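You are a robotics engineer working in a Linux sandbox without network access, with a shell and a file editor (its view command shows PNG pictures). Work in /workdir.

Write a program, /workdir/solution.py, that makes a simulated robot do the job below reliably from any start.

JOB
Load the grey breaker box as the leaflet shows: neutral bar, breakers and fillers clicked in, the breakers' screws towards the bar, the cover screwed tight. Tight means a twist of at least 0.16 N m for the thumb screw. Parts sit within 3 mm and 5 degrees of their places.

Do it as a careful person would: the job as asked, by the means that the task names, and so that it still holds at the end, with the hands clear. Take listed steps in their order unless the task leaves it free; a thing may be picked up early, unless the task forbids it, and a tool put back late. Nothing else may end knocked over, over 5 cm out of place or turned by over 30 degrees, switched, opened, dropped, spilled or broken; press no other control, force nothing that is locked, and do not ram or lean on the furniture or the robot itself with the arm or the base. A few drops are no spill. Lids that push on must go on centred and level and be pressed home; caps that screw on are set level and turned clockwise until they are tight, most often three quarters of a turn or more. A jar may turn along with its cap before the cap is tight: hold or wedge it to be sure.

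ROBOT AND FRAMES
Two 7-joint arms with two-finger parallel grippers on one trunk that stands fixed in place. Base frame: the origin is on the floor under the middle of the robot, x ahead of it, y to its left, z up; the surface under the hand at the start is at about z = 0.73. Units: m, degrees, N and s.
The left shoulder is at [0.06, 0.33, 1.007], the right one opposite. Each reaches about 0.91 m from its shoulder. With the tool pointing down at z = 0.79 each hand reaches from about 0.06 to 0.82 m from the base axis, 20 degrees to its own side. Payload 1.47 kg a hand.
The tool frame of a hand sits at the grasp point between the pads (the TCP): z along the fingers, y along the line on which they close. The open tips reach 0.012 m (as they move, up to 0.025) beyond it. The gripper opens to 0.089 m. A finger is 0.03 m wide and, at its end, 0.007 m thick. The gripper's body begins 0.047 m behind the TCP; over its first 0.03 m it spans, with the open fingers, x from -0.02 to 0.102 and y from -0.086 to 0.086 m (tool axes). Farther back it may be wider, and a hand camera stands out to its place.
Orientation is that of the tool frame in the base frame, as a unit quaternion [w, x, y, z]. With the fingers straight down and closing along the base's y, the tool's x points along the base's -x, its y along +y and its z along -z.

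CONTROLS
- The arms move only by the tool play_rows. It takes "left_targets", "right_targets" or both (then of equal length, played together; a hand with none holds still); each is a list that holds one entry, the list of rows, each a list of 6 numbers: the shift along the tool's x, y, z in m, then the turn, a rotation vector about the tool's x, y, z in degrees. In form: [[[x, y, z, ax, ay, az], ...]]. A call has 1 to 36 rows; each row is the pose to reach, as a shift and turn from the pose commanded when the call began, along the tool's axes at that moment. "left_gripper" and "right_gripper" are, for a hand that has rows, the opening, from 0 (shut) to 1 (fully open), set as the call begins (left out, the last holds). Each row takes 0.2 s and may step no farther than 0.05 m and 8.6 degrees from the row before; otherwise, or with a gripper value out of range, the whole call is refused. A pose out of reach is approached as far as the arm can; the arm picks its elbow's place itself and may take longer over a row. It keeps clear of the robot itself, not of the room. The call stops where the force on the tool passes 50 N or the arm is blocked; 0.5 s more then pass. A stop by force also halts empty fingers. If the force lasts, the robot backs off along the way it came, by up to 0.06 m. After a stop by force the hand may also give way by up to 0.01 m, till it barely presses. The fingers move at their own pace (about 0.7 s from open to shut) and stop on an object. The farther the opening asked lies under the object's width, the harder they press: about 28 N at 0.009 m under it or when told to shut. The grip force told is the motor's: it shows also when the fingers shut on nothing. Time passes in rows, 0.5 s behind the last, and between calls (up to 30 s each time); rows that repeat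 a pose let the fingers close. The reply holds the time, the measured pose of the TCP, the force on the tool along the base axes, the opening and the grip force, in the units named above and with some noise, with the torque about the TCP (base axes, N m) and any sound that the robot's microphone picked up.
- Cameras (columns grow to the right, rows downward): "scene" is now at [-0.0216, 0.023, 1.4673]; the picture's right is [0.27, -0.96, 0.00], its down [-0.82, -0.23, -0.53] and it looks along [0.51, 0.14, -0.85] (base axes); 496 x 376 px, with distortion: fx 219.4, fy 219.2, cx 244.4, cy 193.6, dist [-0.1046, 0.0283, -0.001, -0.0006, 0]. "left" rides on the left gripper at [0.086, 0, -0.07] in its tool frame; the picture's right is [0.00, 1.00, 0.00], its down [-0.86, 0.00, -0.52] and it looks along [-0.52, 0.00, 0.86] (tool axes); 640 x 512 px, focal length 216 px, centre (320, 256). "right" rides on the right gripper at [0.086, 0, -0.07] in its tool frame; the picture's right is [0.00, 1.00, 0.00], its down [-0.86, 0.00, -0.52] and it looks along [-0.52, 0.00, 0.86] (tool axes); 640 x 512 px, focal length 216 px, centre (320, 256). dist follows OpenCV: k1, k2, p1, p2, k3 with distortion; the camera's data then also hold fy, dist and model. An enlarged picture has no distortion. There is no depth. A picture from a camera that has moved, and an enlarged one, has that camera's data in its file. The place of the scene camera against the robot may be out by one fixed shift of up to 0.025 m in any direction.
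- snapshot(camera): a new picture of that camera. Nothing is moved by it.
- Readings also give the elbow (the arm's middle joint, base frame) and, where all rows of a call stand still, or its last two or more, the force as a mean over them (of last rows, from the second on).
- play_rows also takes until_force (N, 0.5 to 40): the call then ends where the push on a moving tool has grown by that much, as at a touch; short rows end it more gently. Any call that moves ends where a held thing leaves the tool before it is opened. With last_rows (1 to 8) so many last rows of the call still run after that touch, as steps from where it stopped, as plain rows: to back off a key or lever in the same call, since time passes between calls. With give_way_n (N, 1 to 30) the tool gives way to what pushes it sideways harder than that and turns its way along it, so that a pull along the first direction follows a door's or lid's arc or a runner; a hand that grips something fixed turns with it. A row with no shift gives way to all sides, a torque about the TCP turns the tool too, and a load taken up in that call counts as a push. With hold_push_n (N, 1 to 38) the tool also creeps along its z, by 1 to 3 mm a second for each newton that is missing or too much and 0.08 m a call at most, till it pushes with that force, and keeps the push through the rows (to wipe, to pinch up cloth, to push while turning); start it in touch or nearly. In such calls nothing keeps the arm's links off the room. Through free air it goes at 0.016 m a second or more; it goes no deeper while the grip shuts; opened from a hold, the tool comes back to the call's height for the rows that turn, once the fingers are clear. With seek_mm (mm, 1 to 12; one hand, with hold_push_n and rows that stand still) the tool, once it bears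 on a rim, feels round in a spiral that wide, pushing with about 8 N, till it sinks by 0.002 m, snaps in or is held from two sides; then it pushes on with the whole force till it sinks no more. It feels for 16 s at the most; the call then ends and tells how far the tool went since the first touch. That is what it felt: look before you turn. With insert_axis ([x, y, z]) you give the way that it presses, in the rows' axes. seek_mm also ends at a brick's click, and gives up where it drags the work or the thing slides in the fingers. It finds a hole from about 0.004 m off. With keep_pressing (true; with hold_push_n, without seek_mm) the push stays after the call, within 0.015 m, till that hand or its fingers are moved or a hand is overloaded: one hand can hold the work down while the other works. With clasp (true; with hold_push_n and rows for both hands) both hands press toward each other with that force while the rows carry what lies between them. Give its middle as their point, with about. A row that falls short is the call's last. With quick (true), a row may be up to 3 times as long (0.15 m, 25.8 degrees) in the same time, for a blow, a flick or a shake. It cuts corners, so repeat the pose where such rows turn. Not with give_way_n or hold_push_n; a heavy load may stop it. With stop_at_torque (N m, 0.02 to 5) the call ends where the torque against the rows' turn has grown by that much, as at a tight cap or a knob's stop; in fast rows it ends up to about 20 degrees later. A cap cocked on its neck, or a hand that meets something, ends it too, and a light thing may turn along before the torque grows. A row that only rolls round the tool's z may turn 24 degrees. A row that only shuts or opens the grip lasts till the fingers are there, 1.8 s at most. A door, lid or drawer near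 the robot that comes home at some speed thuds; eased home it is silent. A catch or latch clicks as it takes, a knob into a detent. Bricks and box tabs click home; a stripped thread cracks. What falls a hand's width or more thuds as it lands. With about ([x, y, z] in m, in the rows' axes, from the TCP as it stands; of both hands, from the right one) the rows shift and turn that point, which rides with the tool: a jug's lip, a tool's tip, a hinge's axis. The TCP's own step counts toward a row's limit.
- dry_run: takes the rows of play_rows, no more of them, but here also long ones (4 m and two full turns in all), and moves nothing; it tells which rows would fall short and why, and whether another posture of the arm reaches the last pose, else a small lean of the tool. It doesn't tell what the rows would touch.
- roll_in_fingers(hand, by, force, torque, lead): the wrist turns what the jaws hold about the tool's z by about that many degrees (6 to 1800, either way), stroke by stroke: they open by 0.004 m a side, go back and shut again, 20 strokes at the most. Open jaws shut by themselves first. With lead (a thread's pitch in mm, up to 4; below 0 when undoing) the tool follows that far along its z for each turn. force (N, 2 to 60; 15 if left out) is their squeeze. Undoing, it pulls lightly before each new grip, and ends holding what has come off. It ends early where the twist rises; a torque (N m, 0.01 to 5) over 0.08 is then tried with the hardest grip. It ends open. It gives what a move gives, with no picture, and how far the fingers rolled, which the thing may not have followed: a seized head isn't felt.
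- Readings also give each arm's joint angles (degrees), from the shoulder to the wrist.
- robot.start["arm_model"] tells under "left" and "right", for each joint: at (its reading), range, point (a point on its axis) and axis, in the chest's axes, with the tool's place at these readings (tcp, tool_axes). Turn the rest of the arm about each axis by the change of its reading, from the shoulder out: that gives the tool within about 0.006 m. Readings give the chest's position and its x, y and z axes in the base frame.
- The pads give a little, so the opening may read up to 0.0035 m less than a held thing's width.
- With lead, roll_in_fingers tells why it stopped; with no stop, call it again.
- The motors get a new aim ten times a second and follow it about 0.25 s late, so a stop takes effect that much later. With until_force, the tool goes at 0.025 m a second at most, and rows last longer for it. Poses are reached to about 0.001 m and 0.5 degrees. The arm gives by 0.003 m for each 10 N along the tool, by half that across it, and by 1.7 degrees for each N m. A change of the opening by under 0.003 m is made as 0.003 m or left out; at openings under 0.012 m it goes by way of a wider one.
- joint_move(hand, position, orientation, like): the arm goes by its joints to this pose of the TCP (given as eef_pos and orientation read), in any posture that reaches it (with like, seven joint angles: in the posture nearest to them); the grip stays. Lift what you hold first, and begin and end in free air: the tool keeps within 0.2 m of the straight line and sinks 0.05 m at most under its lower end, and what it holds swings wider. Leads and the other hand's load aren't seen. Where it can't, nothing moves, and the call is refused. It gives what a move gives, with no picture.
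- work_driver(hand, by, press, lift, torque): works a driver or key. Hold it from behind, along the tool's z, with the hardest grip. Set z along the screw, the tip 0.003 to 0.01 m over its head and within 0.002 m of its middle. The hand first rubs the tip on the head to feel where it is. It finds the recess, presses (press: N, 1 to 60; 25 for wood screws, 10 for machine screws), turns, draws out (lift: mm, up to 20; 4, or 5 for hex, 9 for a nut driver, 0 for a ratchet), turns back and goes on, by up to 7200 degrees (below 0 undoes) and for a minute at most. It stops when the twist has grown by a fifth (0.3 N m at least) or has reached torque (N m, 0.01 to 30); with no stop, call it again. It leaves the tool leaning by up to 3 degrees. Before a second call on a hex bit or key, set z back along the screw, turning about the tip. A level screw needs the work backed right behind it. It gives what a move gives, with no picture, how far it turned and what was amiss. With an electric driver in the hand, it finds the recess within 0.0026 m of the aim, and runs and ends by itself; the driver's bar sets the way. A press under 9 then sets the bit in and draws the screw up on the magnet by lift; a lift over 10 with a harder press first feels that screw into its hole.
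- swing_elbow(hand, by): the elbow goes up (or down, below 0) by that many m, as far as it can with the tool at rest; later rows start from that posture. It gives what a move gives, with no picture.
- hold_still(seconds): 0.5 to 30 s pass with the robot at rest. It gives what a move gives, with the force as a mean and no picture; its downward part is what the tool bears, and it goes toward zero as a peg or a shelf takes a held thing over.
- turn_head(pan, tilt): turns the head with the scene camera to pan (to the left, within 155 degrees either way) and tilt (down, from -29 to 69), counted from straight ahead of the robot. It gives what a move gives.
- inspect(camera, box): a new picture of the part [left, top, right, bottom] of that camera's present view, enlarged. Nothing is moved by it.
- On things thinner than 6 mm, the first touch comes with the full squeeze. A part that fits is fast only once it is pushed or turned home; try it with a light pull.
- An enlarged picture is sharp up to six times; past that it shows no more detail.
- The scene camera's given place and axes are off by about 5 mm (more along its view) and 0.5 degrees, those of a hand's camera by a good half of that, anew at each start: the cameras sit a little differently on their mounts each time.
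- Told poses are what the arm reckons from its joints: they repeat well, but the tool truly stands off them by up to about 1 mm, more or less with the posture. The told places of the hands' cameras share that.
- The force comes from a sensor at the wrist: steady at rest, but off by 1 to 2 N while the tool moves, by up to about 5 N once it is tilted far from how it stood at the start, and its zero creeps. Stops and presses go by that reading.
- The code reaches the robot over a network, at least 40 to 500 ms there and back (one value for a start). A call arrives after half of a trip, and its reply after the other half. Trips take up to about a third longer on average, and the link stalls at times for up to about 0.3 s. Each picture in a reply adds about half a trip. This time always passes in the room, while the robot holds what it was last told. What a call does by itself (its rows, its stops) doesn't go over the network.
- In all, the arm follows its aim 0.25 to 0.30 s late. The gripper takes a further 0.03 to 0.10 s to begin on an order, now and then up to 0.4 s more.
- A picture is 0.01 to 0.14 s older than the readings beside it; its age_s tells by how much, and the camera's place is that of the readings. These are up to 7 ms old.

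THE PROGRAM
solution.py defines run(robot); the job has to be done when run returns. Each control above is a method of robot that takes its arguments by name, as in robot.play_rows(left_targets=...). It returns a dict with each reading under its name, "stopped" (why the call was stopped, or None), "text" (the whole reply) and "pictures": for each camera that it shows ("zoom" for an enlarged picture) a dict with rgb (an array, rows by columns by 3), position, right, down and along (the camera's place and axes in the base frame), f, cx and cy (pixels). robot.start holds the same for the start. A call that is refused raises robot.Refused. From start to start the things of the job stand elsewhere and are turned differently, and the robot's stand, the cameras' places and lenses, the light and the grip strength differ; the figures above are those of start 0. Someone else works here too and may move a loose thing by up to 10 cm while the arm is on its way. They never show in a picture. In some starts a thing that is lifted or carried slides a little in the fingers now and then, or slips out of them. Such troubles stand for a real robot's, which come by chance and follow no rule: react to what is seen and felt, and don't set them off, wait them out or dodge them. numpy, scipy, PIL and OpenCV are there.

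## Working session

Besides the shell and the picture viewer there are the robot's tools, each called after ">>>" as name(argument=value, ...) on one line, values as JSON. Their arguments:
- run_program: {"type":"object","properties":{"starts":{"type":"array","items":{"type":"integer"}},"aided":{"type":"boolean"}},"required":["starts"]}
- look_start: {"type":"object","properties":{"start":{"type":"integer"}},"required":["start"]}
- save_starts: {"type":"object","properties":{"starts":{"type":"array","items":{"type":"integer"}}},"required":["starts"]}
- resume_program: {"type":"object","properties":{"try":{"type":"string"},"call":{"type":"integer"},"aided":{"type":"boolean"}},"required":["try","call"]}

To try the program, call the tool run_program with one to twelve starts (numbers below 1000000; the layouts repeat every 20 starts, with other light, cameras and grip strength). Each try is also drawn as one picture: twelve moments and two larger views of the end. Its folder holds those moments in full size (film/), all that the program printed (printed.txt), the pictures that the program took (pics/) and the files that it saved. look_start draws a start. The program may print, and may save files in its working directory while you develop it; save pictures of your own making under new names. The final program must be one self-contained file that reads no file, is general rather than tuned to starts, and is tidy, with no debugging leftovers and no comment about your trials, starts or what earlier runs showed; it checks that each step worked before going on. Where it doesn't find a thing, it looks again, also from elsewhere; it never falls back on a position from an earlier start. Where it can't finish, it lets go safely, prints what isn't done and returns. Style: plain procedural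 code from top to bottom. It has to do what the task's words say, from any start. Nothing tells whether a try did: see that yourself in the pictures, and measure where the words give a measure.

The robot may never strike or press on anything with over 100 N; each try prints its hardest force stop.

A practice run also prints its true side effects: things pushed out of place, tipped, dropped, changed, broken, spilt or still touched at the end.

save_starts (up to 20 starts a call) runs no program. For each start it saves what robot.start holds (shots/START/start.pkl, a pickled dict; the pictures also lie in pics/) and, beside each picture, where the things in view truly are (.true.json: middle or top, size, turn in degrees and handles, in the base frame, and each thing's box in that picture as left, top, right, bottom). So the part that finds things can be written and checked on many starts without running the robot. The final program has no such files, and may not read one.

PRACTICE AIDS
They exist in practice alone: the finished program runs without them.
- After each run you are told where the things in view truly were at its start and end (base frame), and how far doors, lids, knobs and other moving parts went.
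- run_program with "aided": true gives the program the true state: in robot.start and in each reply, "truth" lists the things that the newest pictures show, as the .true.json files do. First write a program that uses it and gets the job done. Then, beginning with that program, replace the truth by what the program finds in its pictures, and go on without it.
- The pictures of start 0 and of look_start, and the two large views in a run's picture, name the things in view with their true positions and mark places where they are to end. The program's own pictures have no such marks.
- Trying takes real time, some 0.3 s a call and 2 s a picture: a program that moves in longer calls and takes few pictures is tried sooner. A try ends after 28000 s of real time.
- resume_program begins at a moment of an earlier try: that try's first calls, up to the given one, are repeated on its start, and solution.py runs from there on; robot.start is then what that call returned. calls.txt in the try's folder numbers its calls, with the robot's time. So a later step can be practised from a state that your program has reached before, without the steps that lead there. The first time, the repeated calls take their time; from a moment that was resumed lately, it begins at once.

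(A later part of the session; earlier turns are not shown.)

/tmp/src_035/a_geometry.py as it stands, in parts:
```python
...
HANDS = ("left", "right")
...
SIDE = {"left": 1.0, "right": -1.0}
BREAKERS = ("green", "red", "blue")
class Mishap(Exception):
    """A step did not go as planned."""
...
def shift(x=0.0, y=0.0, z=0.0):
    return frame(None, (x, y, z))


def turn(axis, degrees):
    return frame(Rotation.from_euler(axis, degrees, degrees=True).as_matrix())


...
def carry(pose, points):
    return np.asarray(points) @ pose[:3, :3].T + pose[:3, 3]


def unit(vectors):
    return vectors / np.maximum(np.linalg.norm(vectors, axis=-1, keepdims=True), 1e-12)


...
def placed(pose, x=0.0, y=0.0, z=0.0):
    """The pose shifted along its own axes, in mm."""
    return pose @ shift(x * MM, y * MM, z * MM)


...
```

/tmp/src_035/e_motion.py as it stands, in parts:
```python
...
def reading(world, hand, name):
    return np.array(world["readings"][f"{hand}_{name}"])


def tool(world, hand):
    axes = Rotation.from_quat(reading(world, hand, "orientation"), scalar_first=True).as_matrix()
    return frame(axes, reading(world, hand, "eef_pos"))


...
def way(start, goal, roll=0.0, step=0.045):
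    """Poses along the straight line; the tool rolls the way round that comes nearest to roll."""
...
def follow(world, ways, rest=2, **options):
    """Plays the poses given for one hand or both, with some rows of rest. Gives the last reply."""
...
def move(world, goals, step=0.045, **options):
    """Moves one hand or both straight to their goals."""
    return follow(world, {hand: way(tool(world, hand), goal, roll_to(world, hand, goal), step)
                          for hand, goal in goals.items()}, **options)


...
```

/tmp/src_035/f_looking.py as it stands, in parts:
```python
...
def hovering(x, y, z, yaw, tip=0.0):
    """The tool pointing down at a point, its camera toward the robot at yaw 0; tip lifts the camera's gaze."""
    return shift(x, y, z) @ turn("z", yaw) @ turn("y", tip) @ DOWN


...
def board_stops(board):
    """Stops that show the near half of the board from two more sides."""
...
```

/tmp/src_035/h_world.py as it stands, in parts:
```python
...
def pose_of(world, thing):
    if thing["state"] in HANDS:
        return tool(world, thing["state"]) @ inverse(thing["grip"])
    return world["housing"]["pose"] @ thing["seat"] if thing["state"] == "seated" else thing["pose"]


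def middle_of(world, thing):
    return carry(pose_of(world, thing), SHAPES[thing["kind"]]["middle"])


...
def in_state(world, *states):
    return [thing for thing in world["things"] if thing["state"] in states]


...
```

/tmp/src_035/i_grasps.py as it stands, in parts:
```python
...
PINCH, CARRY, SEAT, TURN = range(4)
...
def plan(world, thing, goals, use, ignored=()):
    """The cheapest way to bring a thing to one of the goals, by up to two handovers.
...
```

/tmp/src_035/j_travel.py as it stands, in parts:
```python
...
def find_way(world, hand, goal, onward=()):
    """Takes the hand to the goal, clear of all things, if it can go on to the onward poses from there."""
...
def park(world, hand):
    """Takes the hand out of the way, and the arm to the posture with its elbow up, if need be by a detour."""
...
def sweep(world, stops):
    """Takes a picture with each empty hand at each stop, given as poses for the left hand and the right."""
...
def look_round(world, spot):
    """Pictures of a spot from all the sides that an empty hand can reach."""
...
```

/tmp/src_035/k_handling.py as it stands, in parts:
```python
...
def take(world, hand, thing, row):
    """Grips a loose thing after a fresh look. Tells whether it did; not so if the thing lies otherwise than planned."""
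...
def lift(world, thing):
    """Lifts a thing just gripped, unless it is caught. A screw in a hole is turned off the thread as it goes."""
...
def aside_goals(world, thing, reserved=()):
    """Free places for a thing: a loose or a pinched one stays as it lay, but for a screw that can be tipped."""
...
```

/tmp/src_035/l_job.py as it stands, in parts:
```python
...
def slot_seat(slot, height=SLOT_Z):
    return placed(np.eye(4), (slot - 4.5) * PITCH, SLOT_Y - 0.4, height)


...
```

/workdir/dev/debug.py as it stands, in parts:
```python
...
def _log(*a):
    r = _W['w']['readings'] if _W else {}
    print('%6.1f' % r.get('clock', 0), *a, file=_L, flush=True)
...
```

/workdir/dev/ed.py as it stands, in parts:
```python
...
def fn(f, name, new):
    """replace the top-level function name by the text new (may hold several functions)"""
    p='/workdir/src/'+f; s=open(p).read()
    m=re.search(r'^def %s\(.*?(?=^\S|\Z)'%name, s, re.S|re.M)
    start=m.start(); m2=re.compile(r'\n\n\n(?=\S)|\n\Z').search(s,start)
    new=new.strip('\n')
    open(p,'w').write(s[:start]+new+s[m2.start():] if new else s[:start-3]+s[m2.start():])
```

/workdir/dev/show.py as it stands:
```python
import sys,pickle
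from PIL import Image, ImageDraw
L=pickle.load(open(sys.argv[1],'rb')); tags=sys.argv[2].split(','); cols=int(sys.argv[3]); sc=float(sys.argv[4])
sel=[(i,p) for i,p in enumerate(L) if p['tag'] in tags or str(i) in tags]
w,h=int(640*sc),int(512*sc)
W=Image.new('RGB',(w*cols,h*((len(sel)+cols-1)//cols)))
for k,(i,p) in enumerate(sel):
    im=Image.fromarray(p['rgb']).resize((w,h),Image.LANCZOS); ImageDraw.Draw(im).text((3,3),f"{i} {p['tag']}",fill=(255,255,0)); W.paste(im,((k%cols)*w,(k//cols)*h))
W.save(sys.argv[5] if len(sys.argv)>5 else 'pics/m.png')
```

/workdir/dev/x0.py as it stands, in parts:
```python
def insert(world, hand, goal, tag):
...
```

```bash
cd /workdir && sed -n 1,135p src/b_shapes.py; for p in "70 335" "71 277" "74 214" "74 391" "75 64" "79 98"; do set -- $p; echo "== $p"; grep -n -B8 -A5 "#$2 " runs/030_start$1/debug.txt | grep -v "plan\|fit" | sed 's/F\[[^]]*\]//; s/would fall short//; s/(1 is at the shoulder)//; s/another posture.*//' | cut -c1-150 | uniq -f3 | tail -8; done
```

```text
# ---------------------------------------------------------------- shapes of the things (mm)

# Colours as log brightness, log red/green and log blue/green.
COLOURS = {
    "board": (4.80, 0.24, -0.32), "black": (3.95, 0.02, 0.00), "grey": (4.85, 0.00, 0.03),
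    "white": (5.35, 0.01, -0.03), "red": (4.35, 1.15, -0.10), "blue": (4.30, -0.55, 0.65),
    "green": (4.35, -0.65, -0.55), "copper": (4.45, 0.60, -0.55), "wood": (5.10, 0.12, -0.38),
    "hole": (4.00, 0.12, -0.15), "hand": (3.60, 0.02, 0.00), "shade": (4.10, 0.00, 0.03),
    "tray": (3.70, 0.02, 0.00)}
COLOUR_INDEX = {name: index for index, name in enumerate(COLOURS)}
COLOUR_TABLE = np.array(list(COLOURS.values()))

PITCH = 25.4
SLOT_Y = 15.2
SLOT_Z = 12.5
HOLDER_Y = -52.2
HOLDER_Z = 30.0
RIM_Z = 62.0
COVER_TOP = 9.0
COVER_SEAT = shift(z=0.056)
BOARD = (-175, 685), (-255, 105), (-12, 0)
RACK = (614.5, 5)
RACK_TIP = 7.0
HOLES = [(-146.5, -71.5), (146.5, 71.5), (146.5, -71.5), (-146.5, 71.5)]


def solid(corners, colour):
    """A convex solid: its planes, and its edges with the normals of the two faces at each."""
    corners = np.array(corners, float) * MM
    hull = ConvexHull(corners)
    normals = hull.equations[:, :3]
    edges = [(*corners[np.delete(face, k)], normals[i], normals[j])
             for i, face in enumerate(hull.simplices) for k, j in enumerate(hull.neighbors[i])
             if i < j and normals[i] @ normals[j] < 0.99999]
    planes = np.unique(np.round(hull.equations, 6) + 0.0, axis=0)
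    return {"corners": corners, "faces": corners[hull.simplices], "normals": normals,
            "planes": planes, "edges": np.array(edges), "colour": COLOUR_INDEX[colour]}


def block(x, y, z, colour, top=(0, 0), foot=(0, 0)):
    """A box over the ranges x, y, z; top and foot are chamfers as (inset, height)."""
    levels = {(z[0], foot[0]), (z[0] + foot[1], 0), (z[1] - top[1], 0), (z[1], top[0])}
    return solid([(a, b, height) for height, inset in sorted(levels)
                  for a in (x[0] + inset, x[1] - inset) for b in (y[0] + inset, y[1] - inset)], colour)


def drum(x, y, radius, z, colour, sides=12, chamfer=0):
    angles = np.arange(sides) * 2 * np.pi / sides
    radius = radius * 2 / (1 + np.cos(np.pi / sides))
    levels = {(z[0], radius), (z[1] - chamfer, radius), (z[1], radius - chamfer)}
    return solid([(x + size * np.cos(a), y + size * np.sin(a), height)
                  for height, size in sorted(levels) for a in angles], colour)


def span(half, middle=0.0):
    return middle - half, middle + half


def shape(solids, boxes, spacing=3.0):
    """Solids for seeing, sampled along their edges, and plain boxes for keeping clear."""
    planes = np.tile([0.0, 0.0, 0.0, -1.0], (len(solids), max(len(s["planes"]) for s in solids), 1))
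    samples, owners = [], []
    for index, piece in enumerate(solids):
        planes[index, :len(piece["planes"])] = piece["planes"]
        for start, end, first, second in piece["edges"]:
            length = np.linalg.norm(end - start)
            count = max(round(length / (spacing * MM)), int(length > 1.2 * MM))
            for share in (np.arange(count) + 0.5) / max(count, 1):
                samples.append((start + share * (end - start), (end - start) / length, first, second))
                owners.append(index)
    corners = np.vstack([s["corners"] for s in solids])
    middle = (corners.min(0) + corners.max(0)) / 2
    limits = np.array(boxes, float) * MM
    return {"solids": solids, "planes": planes, "colours": np.array([s["colour"] for s in solids]),
            "samples": np.array(samples), "owners": np.array(owners),
            "corners": corners[ConvexHull(corners).vertices], "middle": middle,
            "radius": np.linalg.norm(corners - middle, axis=1).max(),
            "box middles": limits.mean(2), "box halves": (limits[:, :, 1] - limits[:, :, 0]) / 2}


def breaker_shape(poles, colour):
    """x across, y along (the screw at -y), z up from the foot."""
    half = (poles * PITCH - 0.6) / 2
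    toggle = span(half - 5), (3.2, 11.8), (63.2, 72.5)
    solids = [block(span(half), span(37.5), (0, 45), "black", top=(1, 2), foot=(2, 6)),
              block(span(half), span(22), (45, 63.2), colour, top=(1, 2)),
              block(*toggle, "black", top=(0.8, 2))]
    solids += [drum((pole - (poles - 1) / 2) * PITCH, -30, 4.3, (45, 47), "white") for pole in range(poles)]
    return shape(solids, [(span(half), span(37.5), (0, 45)), (span(half), span(22), (45, 63.2)), toggle])


def housing_shape():
    """x along the row of slots, y away from the neutral bar, z up from the underside."""
    walls = [(span(160), (-85, -81.5), (0, RIM_Z)), (span(160), (81.5, 85), (0, RIM_Z)),
             ((-160, -156.5), span(81.5), (0, RIM_Z)), ((156.5, 160), span(81.5), (0, RIM_Z))]
    floor = span(156.5), span(81.5), (0, 4)
    bosses = [(span(10, x), span(10, y), (RIM_Z - 20, RIM_Z)) for x, y in HOLES]
    rails = [(span(132), span(2.8, SLOT_Y + side * 40.6), (4, 20)) for side in (-1, 1)]
    tray = span(128), span(38.5, SLOT_Y), (4, 11.6)
    holder = span(59), span(9, HOLDER_Y), (4, HOLDER_Z)
    clips = [(span(10.5, end * 45), span(1.7, HOLDER_Y + side * 7.3), (HOLDER_Z, 36))
             for end in (-1, 1) for side in (-1, 1)]
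    solids = [block(*box, "grey") for box in walls + bosses]
    solids += [block(*floor, "shade"), block(*tray, "tray"), block(*holder, "tray")]
    solids += [block(*box, "tray", top=(2, 4)) for box in rails]
    solids += [block(span(1, k * PITCH), span(38.5, SLOT_Y), (11.6, 17), "tray") for k in range(-5, 6)]
    solids += [block(span(7, (k - 4.5) * PITCH), span(11, 33.6), (11.6, 11.7), "copper")
               for k in range(10)]
    solids += [drum(x, y, 3.1, (RIM_Z, RIM_Z + 0.05), "hole") for x, y in HOLES]
    inside = span(131), span(43, SLOT_Y), (4, 20)
    return shape(solids, walls + bosses + clips + [floor, inside, holder], spacing=6.0)


def cover_shape():
    """Axes as the housing's, z up from the lower edge of its lip."""
    z = (0, COVER_TOP)
    window = span(23, SLOT_Y)
    plate = [(span(164), (-89, window[0]), z), (span(164), (window[1], 89), z),
             ((-164, -128), window, z), ((128, 164), window, z)]
    handles = [(span(5.6, end * 149), span(25), (COVER_TOP, 29)) for end in (-1, 1)]
    solids = [block(x, y, (COVER_TOP - 0.7, COVER_TOP), "grey") for x, y, _ in plate]
    solids += [block(span(164), sorted((side * 86, side * 89)), z, "grey") for side in (-1, 1)]
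    solids += [block(sorted((end * 161, end * 164)), span(86), z, "grey") for end in (-1, 1)]
    solids += [block(*box, "black", top=(1, 1)) for box in handles]
    solids += [block(span(100), span(20, -45), (COVER_TOP, COVER_TOP + 0.1), "white")]
    solids += [drum(x, y, 3.5, (COVER_TOP, COVER_TOP + 0.05), "hole") for x, y in HOLES]
    return shape(solids, plate + handles, spacing=6.0)


def bar_shape():
    """x along, z up from the underside (the screws on top)."""
    body = span(55), span(5), (0, 16)
    screws = [drum(k * 11.6, 0, 3, (16, 18), "white", 8) for k in range(-4, 5)]
== 70 335
321- 654.2     dry right hand : row 26, 27, 28, 29 (row 26: joint 7 at its end ; short by 0.002 m and 78.0 degrees; 
322- 654.2     dry right hand : row 14, 15, 16 (row 14: joint 7 at its end ; short by 0.003 m and 81.0 degrees; 
323- 654.2     dry right hand : row 15, 16, 17 (row 15: joint 7 at its end ; short by 0.008 m and 82.0 degrees; 
324: 661.0       #335 play r [331.3, -500.2, 998.7]  w44.1 q[-22, -31, -8, 140, -4, 71, -28]   
325- 665.5       #337 play r [575.9, -15.0, 912.2]  w44.1 q[16, 30, 20, 87, -11, 65, -53]   
326- 665.5     way red [0.35] 
327- 665.5     grip [70] 0.90
329- 665.5 LOWER_INTO red [576.0, -19.9, 839.1] [-0.2, 0.6, -89.0]
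== 71 277
280- 529.6     dry right hand : row 26, 27, 28, 29 (row 26: joint 7 at its end ; short by 0.001 m and 77.0 degrees; 
281- 529.6     dry right hand : row 14, 15, 16 (row 14: joint 7 at its end ; short by 0.003 m and 79.0 degrees; 
282- 529.6     dry right hand : row 15, 16, 17 (row 15: joint 7 at its end ; short by 0.008 m and 81.0 degrees; 
283: 535.5       #277 play r [330.8, -500.2, 998.7]  w44.1 q[-35, -31, 2, 140, 1, 71, -34]   
284- 539.7       #279 play r [544.3, -46.1, 911.1]  w44.1 q[2, 24, 34, 100, -15, 61, -50]   
285- 539.7     way red [0.29] 
286- 539.7     grip [51] 0.93
288- 539.7 LOWER_INTO red [544.1, -52.1, 840.4] [0.1, -0.5, -89.9]
== 74 214
215- 434.0 HAND_OVER red [324.4, -53.3, 839.0] [-26.2, -90.0, 0.0] 3
216- 435.6       #212 play l [330.0, 500.1, 999.5]  w56.4 q[4, -36, -30, 140, -18, 74, -15]   
217: 439.6       #214 play r [328.1, -499.8, 999.8]  w75.2 q[-29, -32, -3, 140, -2, 71, -30]   
218- 444.4       #216 play r [388.3, -0.3, 911.6]  w75.2 q[-8, -8, 41, 142, 75, 43, 65]   
219- 449.3       #218 play l [392.5, 115.4, 1025.3]  w56.4 q[64, -38, -44, 145, 22, 47, -80]   
220- 450.6       #219 hold   
221- 450.6     way red [0.7, 0.0] 
222- 450.6     grip [42, 43] 0.84
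== 74 391
392- 755.6     dry right hand : row 15, 16, 17 (row 15: joint 7 at its end ; short by 0.0 m and 18.0 degrees; 
393- 755.6     dry right hand : row 16, 17, 18 (row 16: joint 2, 7 at its end ; short by 0.001 m and 11.0 degrees; 
394: 761.8       #391 play r [330.4, -499.9, 999.1]  w75.2 q[-34, -31, 2, 140, 1, 71, -33]   
395- 766.7       #393 play r [390.4, -0.0, 910.2]  w75.2 q[-18, -8, 50, 142, 76, 44, 64]   
396- 771.7       #395 play l [392.2, 115.1, 1023.5]  w56.4 q[44, -30, -27, 144, 37, 54, -92]   
397- 773.1       #396 hold   
398- 773.1     way blue [0.7, 0.0] 
399- 773.1     grip [72, 73] 0.83
== 75 64
47- 119.5     dry left hand : row 14, 15, 16, 17, 18, 19, 20, 21 (row 14: the arm would meet the robot's body; short by 0.003 m and 44.0 degrees; 
48- 119.5     dry left hand : row 15, 16, 17, 18, 19, 20, 21 (row 15: the arm would meet the robot's body; short by 0.002 m and 40.0 degrees; 
49: 124.4       #64 play l [330.1, 500.9, 1000.5]  w16.0 q[0, -35, -26, 139, -15, 73, -18]   
50- 128.3       #66 play l [333.4, 232.2, 959.8]  w16.0 q[44, -50, -38, 156, -4, 60, -87]   
51- 131.8       #67 play l [335.1, 35.0, 929.0]  w16.0 q[95, -46, -66, 160, -8, 17, -145]   
52- 135.2       #69 play r [384.2, -69.6, 1003.3]  w22.0 q[11, -23, 8, 144, 57, 57, -12]   
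53- 136.4       #70 hold   
54- 136.4     grip [22, 23] 0.64
== 79 98
83- 218.0     dry left hand : row 15, 16, 17 (row 15: joint 2, 7 at its end ; short by 0.001 m and 30.0 degrees; 
84- 218.0     dry left hand : row 16, 17, 18, 19 (row 16: joint 2, 7 at its end ; short by 0.002 m and 27.0 degrees; 
85: 225.5       #98 play l [329.6, 500.1, 1000.3]  w74.7 q[-20, -32, -10, 140, -6, 71, -27]   
86- 230.7       #100 play l [390.8, 46.2, 916.2]  w74.7 q[0, -11, 25, 146, 70, 48, 64]   
87- 235.8       #102 play r [390.8, -80.7, 1018.6]  w56.1 q[39, -25, -18, 143, 45, 52, -94]   
88- 237.3       #103 hold   
89- 237.3     way green [0.0, 0.64] 
90- 237.3     grip [28, 29] 0.82
```

```bash
cd /workdir && cat > /tmp/e1.py <<'E'
import sys; sys.path.insert(0,'/workdir/dev')
from ed import *
fn('j_travel.py','travel','''
def untwisted(world, hand):
    return abs(reading(world, hand, "joint angles")[2]) < 70


def travel(world, hand, goal, onward=()):
    """Takes the hand to the goal; by way of a stop with an easy posture if the arm is twisted or finds no way.

    The parking place may lie past the table's edge, so a hand that holds something first tries a stop over the board.
    """
    if untwisted(world, hand) and find_way(world, hand, goal, onward):
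        return
    x, y, _ = carry(world["board"], (0.255 - SIDE[hand] * 0.3, -0.12, 0.0))
    if (in_state(world, hand) and find_way(world, hand, hovering(x, y, 0.95, 180))
            and untwisted(world, hand) and find_way(world, hand, goal, onward)):
        return
    park(world, hand)
    if not find_way(world, hand, goal, onward):
        world["barred"][hand].append(goal)
        raise Mishap(f"the {hand} hand finds no way to its goal")
''')
E
python /tmp/e1.py
cat > dev/x11.py <<'E'

# ---- test harness: lets go of one breaker of each colour over the housing or the cover and takes the search's pictures
_rng = np.random.default_rng(SEED_)
_look2 = look
def look(world, hand, *a):
    v = _look2(world, hand, *a); _V[-1]['truth'] = world['readings'].get('truth'); return v
def _drop(world, thing, where):
    hand = thing['state']; T = tool(world, hand)
    aim = placed(world[where]['pose'], _rng.uniform(-130, 130), _rng.uniform(-65, 45), 0)[:3, 3]
    d = aim - middle_of(world, thing); d[2] = _rng.uniform(0.88, 0.91) - middle_of(world, thing)[2]
    move(world, {hand: shift(z=max(d[2], 0)) @ T}); move(world, {hand: shift(*d) @ T @ turn('y', _rng.uniform(-15, 15))})
    follow(world, {hand: [shift(*unit(d) * (1, 1, 0) * 0.006 * k) @ tool(world, hand) for k in (1, 2, 3)]}, 1, **{hand + '_gripper': 1.0})
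    move(world, {hand: shift(z=0.04) @ tool(world, hand)})
    thing.update(fell=middle_of(world, thing), pose=pose_of(world, thing), state='lost'); _log('DROPPED', thing['kind'])
def _gather(world):
    for kind in BREAKERS:
        things = [t for t in in_state(world, 'loose') if t['kind'] == kind]
        if not things: continue
        goals = [world['housing']['pose'] @ slot_seat(8)]
        thing = min(things, key=lambda t: plan(world, t, goals, CARRY)[0])
        try:
            for _ in range(3):
                steps = plan(world, thing, aside_goals(world, thing), CARRY)[1]
                if steps and take(world, steps[0][0], thing, steps[0][1]): break
            else: continue
            lift(world, thing); _drop(world, thing, 'cover' if thing['state'] == 'left' and _rng.random() < 0.6 else 'housing')
        except Mishap as m: print(m)
    for hand in HANDS: park(world, hand)
    _W['first'] = len(_V)
    for thing in in_state(world, 'lost'):
        if 'fell' in thing: _log('ROUND', thing['kind'], len(_V)); look_round(world, thing['fell'])
    _log('SWEEP', len(_V)); sweep(world, board_stops(world['board']))
def steps_of(world): return [('gather', _gather)]
E
cat > dev/g.sh <<'E'
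sed "s/SEED_/$3/" /workdir/dev/x11.py > /tmp/x11.py; cd /workdir; python dev/res.py $1 $2 /tmp/x11.py
E
for r in 71 72 74 77 78 79; do python dev/res.py 030_start$r; done; sh dev/g.sh 030_start71 2 1
```

```text
[(0, 'pull_housing', 28), (1, 'click_in', 28), (2, 'click_in', 80), (3, 'click_in', 132), (4, 'click_in', 167), (5, 'click_in', 196), (6, 'click_in', 245), (7, 'click_in', 292), (8, 'click_in', 322), (9, 'put_cover_on', 374), (10, 'screw_in', 393), (11, 'screw_in', 471), (12, 'screw_in', 520), (13, 'screw_in', 567), (14, 'click_in', 612), (15, 'click_in', 639)]
[(0, 'pull_housing', 28), (1, 'click_in', 138), (2, 'click_in', 192), (3, 'click_in', 241), (4, 'click_in', 273), (5, 'click_in', 301), (6, 'click_in', 346), (7, 'click_in', 396), (8, 'click_in', 431), (9, 'put_cover_on', 472), (10, 'screw_in', 506), (11, 'screw_in', 587), (12, 'screw_in', 635), (13, 'screw_in', 683), (14, 'click_in', 730), (15, 'click_in', 762)]
[(0, 'pull_housing', 28), (1, 'click_in', 28), (2, 'click_in', 84), (3, 'click_in', 136), (4, 'click_in', 169), (5, 'click_in', 199), (6, 'click_in', 244), (7, 'click_in', 275), (8, 'click_in', 336), (9, 'click_in', 371), (10, 'put_cover_on', 421), (11, 'screw_in', 445), (12, 'screw_in', 493), (13, 'screw_in', 543), (14, 'screw_in', 590), (15, 'click_in', 636), (16, 'click_in', 673)]
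[(0, 'pull_housing', 28), (1, 'click_in', 28), (2, 'click_in', 85), (3, 'click_in', 135), (4, 'click_in', 167), (5, 'click_in', 201), (6, 'click_in', 260), (7, 'click_in', 308), (8, 'click_in', 359), (9, 'put_cover_on', 422), (10, 'screw_in', 442), (11, 'screw_in', 490), (12, 'screw_in', 538), (13, 'screw_in', 585), (14, 'click_in', 630), (15, 'click_in', 663)]
[(0, 'pull_housing', 28), (1, 'click_in', 28), (2, 'click_in', 76), (3, 'click_in', 128), (4, 'click_in', 164), (5, 'click_in', 198), (6, 'click_in', 229), (7, 'click_in', 293), (8, 'click_in', 326), (9, 'put_cover_on', 376), (10, 'screw_in', 395), (11, 'screw_in', 471), (12, 'screw_in', 521), (13, 'screw_in', 568), (14, 'click_in', 613), (15, 'click_in', 648)]
[(0, 'pull_housing', 28), (1, 'click_in', 28), (2, 'click_in', 79), (3, 'click_in', 133), (4, 'click_in', 166), (5, 'click_in', 210), (6, 'click_in', 258), (7, 'click_in', 314), (8, 'click_in', 352), (9, 'put_cover_on', 388), (10, 'screw_in', 427), (11, 'screw_in', 506), (12, 'screw_in', 556), (13, 'screw_in', 602), (14, 'click_in', 647), (15, 'click_in', 681)]
2343 lines
click_in call 80
```

>>> resume_program(try="030_start71", call=80, aided=true)

```text
start 71: the program ran to its end; ended at 392 s after 134 calls; force stops 0; side effects: none; picture: runs/036_start71/film.png
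truly, at the start (base frame, m): breaker housing middle [0.53, -0.015, 0.773], turned -90.0 degrees; breaker cover middle [0.53, 0.345, 0.77], turned -90.0 degrees; neutral bar middle [0.328, 0.415, 0.747], turned -15.0 degrees; double breaker middle [0.374, 0.304, 0.767], turned 103.0 degrees; twenty amp breaker middle [0.355, 0.02, 0.778], turned -90.0 degrees; fifteen amp breaker middle [0.355, 0.14, 0.778], turned -90.0 degrees; twenty amp breaker middle [0.373, -0.124, 0.754], turned -100.0 degrees; twenty amp breaker middle [0.354, 0.223, 0.754], turned 76.0 degrees; fifteen amp breaker middle [0.298, -0.027, 0.754], turned -88.0 degrees; fifteen amp breaker middle [0.355, 0.08, 0.778], turned -90.0 degrees; filler plate middle [0.383, -0.204, 0.755], turned -70.0 degrees; filler plate middle [0.327, -0.285, 0.755], turned -65.0 degrees; thumb screw middle [0.509, -0.244, 0.761], turned -90.0 degrees; thumb screw middle [0.561, -0.244, 0.761], turned -90.0 degrees; thumb screw middle [0.509, -0.296, 0.761], turned -90.0 degrees; thumb screw middle [0.561, -0.296, 0.761], turned -90.0 degrees
truly, at the end (base frame, m): breaker housing middle [0.53, -0.015, 0.773], turned -90.0 degrees; breaker cover middle [0.53, 0.345, 0.77], turned -90.0 degrees; neutral bar middle [0.478, -0.015, 0.78], turned 90.0 degrees; double breaker middle [0.464, 0.27, 0.79], turned 69.0 degrees; twenty amp breaker middle [0.554, 0.304, 0.77], turned 180.0 degrees; fifteen amp breaker middle [0.54, 0.062, 0.774], turned 20.0 degrees; twenty amp breaker middle [0.373, -0.124, 0.754], turned -97.0 degrees; twenty amp breaker middle [0.354, 0.223, 0.754], turned 73.0 degrees; fifteen amp breaker middle [0.298, -0.027, 0.754], turned -85.0 degrees; fifteen amp breaker middle [0.355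, 0.08, 0.778], turned -90.0 degrees; filler plate middle [0.383, -0.204, 0.755], turned -70.0 degrees; filler plate middle [0.327, -0.285, 0.755], turned -65.0 degrees; thumb screw middle [0.509, -0.244, 0.761], turned -90.0 degrees; thumb screw middle [0.561, -0.244, 0.761], turned -90.0 degrees; thumb screw middle [0.509, -0.296, 0.761], turned -90.0 degrees; thumb screw middle [0.561, -0.296, 0.761], turned -90.0 degrees
calls 214 views 32 clock 392.1 real 208 seated 1
```

```bash
cd /workdir && sh dev/g.sh 030_start74 4 2; cat dev/lib.py dev/show.py | head -60; grep "ROUND\|SWEEP\|DROPPED" runs/036_start71/debug.txt
```

```text
2343 lines
click_in call 169
import glob, pickle, json, time, sys
for _f in sorted(glob.glob('/workdir/src/[a-y]_*.py')): exec(compile(open(_f).read(), _f, 'exec'))
from PIL import Image, ImageDraw
np.set_printoptions(precision=4,suppress=True,linewidth=200)
_G={}
def oldview(p,mount=np.eye(4)):
    R=np.c_[p['right'],p['down'],p['along']]; u,s,v=np.linalg.svd(R); told=frame(u@v,p['position'])
    hands=[]
    for o in HANDS:
        w=round(p[o+'_w'],3)
        if w not in _G: _G[w]=gripper_shape(round(w*1000))
        hands.append((_G[w],frame(p[o+'_pose'][1],p[o+'_pose'][0])))
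    return dict(rgb=p['rgb'],told=told,camera=told@mount,f=p['f'],centre=np.array([p['cx'],p['cy']])-0.5,blurred={},hands=hands,hand=p['hand'],tag=p['tag'])
def draw(view,scene,sc=1,reach=0.003,found=True):
    I=Image.fromarray(view['rgb']); I=I.resize((int(I.width*sc),int(I.height*sc)),Image.BICUBIC); d=ImageDraw.Draw(I)
    for i,(form,pose) in enumerate(scene):
        f=probe(form,pose,view,scene[:i]+scene[i+1:],reach)
        if not f: continue
        uv=(pixels(view,f['points'])[0]+0.5)*sc
        fl=np.maximum(0.35*MM,0.55*f['pixel'])
        m=(np.sqrt(f['strengths'])*np.exp(-0.5*(f['offsets']/(1.6*fl[:,None]))**2)).max(1)
        for (u,v),k in zip(uv,m): d.ellipse([u-1,v-1,u+1,v+1],fill=(0,255,0) if k>0.5 else (255,0,255))
    return I
def tile(ims,cols,out='/workdir/pics/m.png'):
    w=max(i.width for i in ims);h=max(i.height for i in ims)
    W=Image.new('RGB',(w*cols,h*((len(ims)+cols-1)//cols)))
    for k,i in enumerate(ims): W.paste(i,((k%cols)*w,(k//cols)*h))
    W.save(out)
def truth(i):
    T={}
    for c in ['scene','left','right']:
        for t in json.load(open(f'/workdir/shots/{i%20}/pics/000_{c}.true.json'))['things']: T[(t['name'],tuple(t['centre']))]=t
    return list(T.values())
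def upright_t(t): return shift(*t['centre'][:2],t['foot_top_z'][0])@turn('z',t['yaw'])
def show(T): return f"{T[:3,3]*1000} rpy {Rotation.from_matrix(T[:3,:3]).as_euler('xyz',degrees=True).round(2)}"
def edge_stats(form,pose,views,scene,reach=0.004,minn=8):
    """offsets of each model edge, by least squares over the views"""
    G={}
    for v in views:
        f=probe(form,pose,v,scene,reach)
        if not f: continue
        mer=f['strengths']*np.exp(-0.5*(f['offsets']/reach)**2); k=mer.argmax(1); r=np.arange(len(k))
        P=carry(inverse(pose),f['points']); N=f['normals']@pose[:3,:3]
        idx=[np.linalg.norm(form['samples'][:,0]-p,axis=1).argmin() for p in P]
        for j,p,n,o,m in zip(idx,P,N,f['offsets'][r,k],mer[r,k]):
            if m<0.3: continue
            t=form['samples'][j,1]; a=abs(t).argmax()
            if abs(t[a])<0.999: continue
            key=tuple('*' if b==a else round(p[b]*1000,1) for b in range(3))
            G.setdefault(key,[]).append(np.r_[n,o])
    for key,A in sorted(G.items(),key=lambda kv:str(kv[0])):
        A=np.array(A)
        if len(A)<minn: continue
        w=np.ones(len(A)); x=np.zeros(3)
        for _ in range(10):
            H=A[:,:3].T@(A[:,:3]*w[:,None])+0.02*np.eye(3); x=np.linalg.solve(H,A[:,:3].T@(w*A[:,3])); w=1/(1+((A[:,3]-A[:,:3]@x)/0.0003)**2)
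        sd=0.3*np.sqrt(np.diag(np.linalg.inv(H)))
        print('  ',[float(k) if k!='*' else k for k in key],len(A),' '.join(f"{'xyz'[b]}={key[b]+x[b]*1000:.2f}({sd[b]:.1f})" for b in range(3) if key[b]!='*'))
def mk(t,r): return frame(Rotation.from_rotvec(np.radians(r)).as_matrix(),np.array(t)/1000)
M15={'left':mk([-1.3,1.66,2.1],[-.09,.075,.015]),'right':mk([-1.54,2.27,3.67],[.134,-.242,.064])}
 208.8 DROPPED green
 240.5 DROPPED red
 270.1 DROPPED blue
 274.4 ROUND green 6
 308.6 ROUND red 12
 335.7 ROUND blue 17
 361.7 SWEEP 20
```

>>> resume_program(try="030_start74", call=169, aided=true)

```text
start 74: the program ran to its end; ended at 537 s after 106 calls; force stops 0; side effects: none; picture: runs/037_start74/film.png
truly, at the start (base frame, m): breaker housing middle [0.523, 0.045, 0.773], turned -91.0 degrees; breaker cover middle [0.53, 0.445, 0.77], turned -90.0 degrees; neutral bar middle [0.323, 0.594, 0.747], turned -171.0 degrees; double breaker middle [0.339, 0.425, 0.767], turned -6.0 degrees; twenty amp breaker middle [0.355, 0.12, 0.778], turned -90.0 degrees; fifteen amp breaker middle [0.355, 0.24, 0.778], turned -90.0 degrees; twenty amp breaker middle [0.291, -0.036, 0.754], turned -30.0 degrees; twenty amp breaker middle [0.383, 0.305, 0.754], turned -72.0 degrees; fifteen amp breaker middle [0.347, 0.054, 0.754], turned 107.0 degrees; fifteen amp breaker middle [0.355, 0.18, 0.778], turned -90.0 degrees; filler plate middle [0.385, -0.062, 0.755], turned -43.0 degrees; filler plate middle [0.379, -0.2, 0.755], turned 119.0 degrees; thumb screw middle [0.509, -0.144, 0.761], turned -90.0 degrees; thumb screw middle [0.561, -0.144, 0.761], turned -90.0 degrees; thumb screw middle [0.509, -0.196, 0.761], turned -90.0 degrees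; thumb screw middle [0.561, -0.196, 0.761], turned -90.0 degrees
truly, at the end (base frame, m): breaker housing middle [0.523, 0.045, 0.773], turned -91.0 degrees; breaker cover middle [0.53, 0.445, 0.77], turned -90.0 degrees; neutral bar middle [0.471, 0.046, 0.78], turned 90.0 degrees; double breaker middle [0.539, 0.146, 0.791], turned -91.0 degrees; twenty amp breaker middle [0.539, 0.108, 0.791], turned -91.0 degrees; fifteen amp breaker middle [0.355, 0.24, 0.778], turned -90.0 degrees; twenty amp breaker middle [0.481, 0.165, 0.783], turned 166.0 degrees; twenty amp breaker middle [0.383, 0.305, 0.754], turned -68.0 degrees; fifteen amp breaker middle [0.347, 0.054, 0.754], turned 102.0 degrees; fifteen amp breaker middle [0.555, -0.062, 0.774], turned -1.0 degrees; filler plate middle [0.385, -0.062, 0.755], turned -43.0 degrees; filler plate middle [0.379, -0.2, 0.755], turned 119.0 degrees; thumb screw middle [0.509, -0.144, 0.761], turned -90.0 degrees; thumb screw middle [0.561, -0.144, 0.761], turned -90.0 degrees; thumb screw middle [0.509, -0.196, 0.761], turned -90.0 degrees; thumb screw middle [0.561, -0.196, 0.761], turned -90.0 degrees
calls 275 views 26 clock 537.1 real 185 seated 3
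```

```bash
cd /workdir && sh dev/g.sh 030_start77 2 3
```

```text
2343 lines
click_in call 85
```

>>> resume_program(try="030_start77", call=85, aided=true)

```text
start 77: the program ran to its end; ended at 365 s after 124 calls; force stops 0; side effects: none; picture: runs/038_start77/film.png
truly, at the start (base frame, m): breaker housing middle [0.489, -0.056, 0.773], turned -89.0 degrees; breaker cover middle [0.485, 0.304, 0.77], turned -89.0 degrees; neutral bar middle [0.332, 0.378, 0.747], turned 54.0 degrees; double breaker middle [0.266, 0.255, 0.767], turned 47.0 degrees; twenty amp breaker middle [0.314, -0.023, 0.778], turned -89.0 degrees; fifteen amp breaker middle [0.338, 0.094, 0.754], turned -94.0 degrees; twenty amp breaker middle [0.238, -0.116, 0.754], turned -179.0 degrees; twenty amp breaker middle [0.316, 0.16, 0.754], turned 54.0 degrees; fifteen amp breaker middle [0.345, -0.121, 0.754], turned 7.0 degrees; fifteen amp breaker middle [0.313, 0.037, 0.778], turned -89.0 degrees; filler plate middle [0.401, -0.29, 0.755], turned 121.0 degrees; filler plate middle [0.327, -0.35, 0.755], turned -78.0 degrees; thumb screw middle [0.472, -0.285, 0.761], turned -89.0 degrees; thumb screw middle [0.524, -0.284, 0.761], turned -89.0 degrees; thumb screw middle [0.472, -0.337, 0.761], turned -89.0 degrees; thumb screw middle [0.524, -0.336, 0.761], turned -89.0 degrees
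truly, at the end (base frame, m): breaker housing middle [0.489, -0.056, 0.773], turned -89.0 degrees; breaker cover middle [0.485, 0.304, 0.77], turned -89.0 degrees; neutral bar middle [0.438, -0.056, 0.78], turned 91.0 degrees; double breaker middle [0.498, 0.367, 0.79], turned 129.0 degrees; twenty amp breaker middle [0.431, 0.322, 0.801], turned -96.0 degrees; fifteen amp breaker middle [0.338, 0.094, 0.754], turned -90.0 degrees; twenty amp breaker middle [0.238, -0.116, 0.754], turned -179.0 degrees; twenty amp breaker middle [0.316, 0.16, 0.754], turned 52.0 degrees; fifteen amp breaker middle [0.345, -0.121, 0.754], turned 8.0 degrees; fifteen amp breaker middle [0.466, 0.242, 0.777], turned -57.0 degrees; filler plate middle [0.401, -0.29, 0.755], turned 121.0 degrees; filler plate middle [0.327, -0.35, 0.755], turned -78.0 degrees; thumb screw middle [0.472, -0.285, 0.761], turned -89.0 degrees; thumb screw middle [0.524, -0.284, 0.761], turned -89.0 degrees; thumb screw middle [0.472, -0.337, 0.761], turned -89.0 degrees; thumb screw middle [0.524, -0.336, 0.761], turned -89.0 degrees
calls 209 views 33 clock 365.3 real 206 seated 1
```

```bash
cd /workdir && sed -i 's/_rng.random() < 0.6/_rng.random() < 0.15/' dev/x11.py && sh dev/g.sh 030_start78 2 4
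```

```text
2343 lines
click_in call 76
```

>>> resume_program(try="030_start78", call=76, aided=true)

```text
start 78: the program ran to its end; ended at 372 s after 145 calls; force stops 0; side effects: none; picture: runs/039_start78/film.png
truly, at the start (base frame, m): breaker housing middle [0.593, -0.055, 0.773], turned -90.0 degrees; breaker cover middle [0.595, 0.305, 0.77], turned -90.0 degrees; neutral bar middle [0.399, 0.322, 0.747], turned 24.0 degrees; double breaker middle [0.411, 0.422, 0.767], turned 86.0 degrees; twenty amp breaker middle [0.418, -0.018, 0.778], turned -90.0 degrees; fifteen amp breaker middle [0.428, 0.091, 0.754], turned 81.0 degrees; twenty amp breaker middle [0.447, -0.131, 0.754], turned -83.0 degrees; twenty amp breaker middle [0.419, 0.162, 0.778], turned -90.0 degrees; fifteen amp breaker middle [0.417, -0.078, 0.778], turned -90.0 degrees; fifteen amp breaker middle [0.418, 0.042, 0.778], turned -90.0 degrees; filler plate middle [0.386, -0.206, 0.755], turned 35.0 degrees; filler plate middle [0.452, -0.289, 0.755], turned 121.0 degrees; thumb screw middle [0.57, -0.284, 0.761], turned -90.0 degrees; thumb screw middle [0.622, -0.284, 0.761], turned -90.0 degrees; thumb screw middle [0.57, -0.336, 0.761], turned -90.0 degrees; thumb screw middle [0.622, -0.336, 0.761], turned -90.0 degrees
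truly, at the end (base frame, m): breaker housing middle [0.593, -0.055, 0.773], turned -90.0 degrees; breaker cover middle [0.595, 0.305, 0.77], turned -90.0 degrees; neutral bar middle [0.541, -0.054, 0.78], turned 89.0 degrees; double breaker middle [0.608, -0.057, 0.785], turned -21.0 degrees; twenty amp breaker middle [0.625, -0.168, 0.774], turned 0.0 degrees; fifteen amp breaker middle [0.428, 0.091, 0.754], turned 77.0 degrees; twenty amp breaker middle [0.447, -0.131, 0.754], turned -80.0 degrees; twenty amp breaker middle [0.419, 0.162, 0.778], turned -90.0 degrees; fifteen amp breaker middle [0.415, -0.077, 0.778], turned -90.0 degrees; fifteen amp breaker middle [0.478, -0.078, 0.806], turned -95.0 degrees; filler plate middle [0.386, -0.206, 0.755], turned 35.0 degrees; filler plate middle [0.452, -0.289, 0.755], turned 121.0 degrees; thumb screw middle [0.57, -0.284, 0.761], turned -90.0 degrees; thumb screw middle [0.622, -0.284, 0.761], turned -90.0 degrees; thumb screw middle [0.57, -0.336, 0.761], turned -90.0 degrees; thumb screw middle [0.622, -0.336, 0.761], turned -90.0 degrees
calls 221 views 29 clock 371.6 real 249 seated 1
```

```bash
cd /workdir && sh dev/g.sh 030_start79 6 5
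```

```text
2343 lines
click_in call 258
```

>>> resume_program(try="030_start79", call=258, aided=true)

```text
start 79: the program ran to its end; ended at 737 s after 114 calls; force stops 0; side effects: none; picture: runs/040_start79/film.png
truly, at the start (base frame, m): breaker housing middle [0.598, -0.094, 0.773], turned 86.0 degrees; breaker cover middle [0.53, 0.295, 0.77], turned -90.0 degrees; neutral bar middle [0.322, 0.385, 0.747], turned -59.0 degrees; double breaker middle [0.326, 0.262, 0.767], turned -115.0 degrees; twenty amp breaker middle [0.355, -0.03, 0.778], turned -90.0 degrees; fifteen amp breaker middle [0.355, 0.09, 0.778], turned -90.0 degrees; twenty amp breaker middle [0.318, -0.172, 0.754], turned 117.0 degrees; twenty amp breaker middle [0.389, 0.143, 0.754], turned 130.0 degrees; fifteen amp breaker middle [0.355, -0.09, 0.778], turned -90.0 degrees; fifteen amp breaker middle [0.355, 0.03, 0.778], turned -90.0 degrees; filler plate middle [0.329, -0.328, 0.755], turned 25.0 degrees; filler plate middle [0.427, -0.288, 0.755], turned -160.0 degrees; thumb screw middle [0.509, -0.294, 0.761], turned -90.0 degrees; thumb screw middle [0.561, -0.294, 0.761], turned -90.0 degrees; thumb screw middle [0.509, -0.346, 0.761], turned -90.0 degrees; thumb screw middle [0.561, -0.346, 0.761], turned -90.0 degrees
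truly, at the end (base frame, m): breaker housing middle [0.598, -0.094, 0.773], turned 86.0 degrees; breaker cover middle [0.53, 0.295, 0.77], turned -90.0 degrees; neutral bar middle [0.65, -0.098, 0.78], turned 86.0 degrees; double breaker middle [0.576, -0.194, 0.791], turned 86.0 degrees; twenty amp breaker middle [0.579, -0.156, 0.791], turned 86.0 degrees; fifteen amp breaker middle [0.355, 0.09, 0.778], turned -90.0 degrees; twenty amp breaker middle [0.6, 0.003, 0.775], turned 176.0 degrees; twenty amp breaker middle [0.582, -0.106, 0.791], turned 86.0 degrees; fifteen amp breaker middle [0.647, -0.177, 0.815], turned -4.0 degrees; fifteen amp breaker middle [0.58, -0.131, 0.791], turned 86.0 degrees; filler plate middle [0.329, -0.328, 0.755], turned 25.0 degrees; filler plate middle [0.427, -0.288, 0.755], turned -160.0 degrees; thumb screw middle [0.509, -0.294, 0.761], turned -90.0 degrees; thumb screw middle [0.561, -0.294, 0.761], turned -90.0 degrees; thumb screw middle [0.509, -0.346, 0.761], turned -90.0 degrees; thumb screw middle [0.561, -0.346, 0.761], turned -90.0 degrees
calls 372 views 24 clock 736.5 real 207 seated 5
```

```bash
cd /workdir && cp /tmp/solution_035.py solution.py; cat dev/xlib.py
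```

```text
import pickle, time
def slim(v): return dict(v, blurred={}, hands=[(float(f['box middles'][0, 1] * 2000 - 7), p) for f, p in v['hands']])
def new_world(robot):
    return {'robot': robot, 'readings': dict(robot.start), 'mounts': {h: np.eye(4) for h in HANDS}, 'focus': {h: robot.start['pictures'][h]['f'] for h in HANDS}}
```

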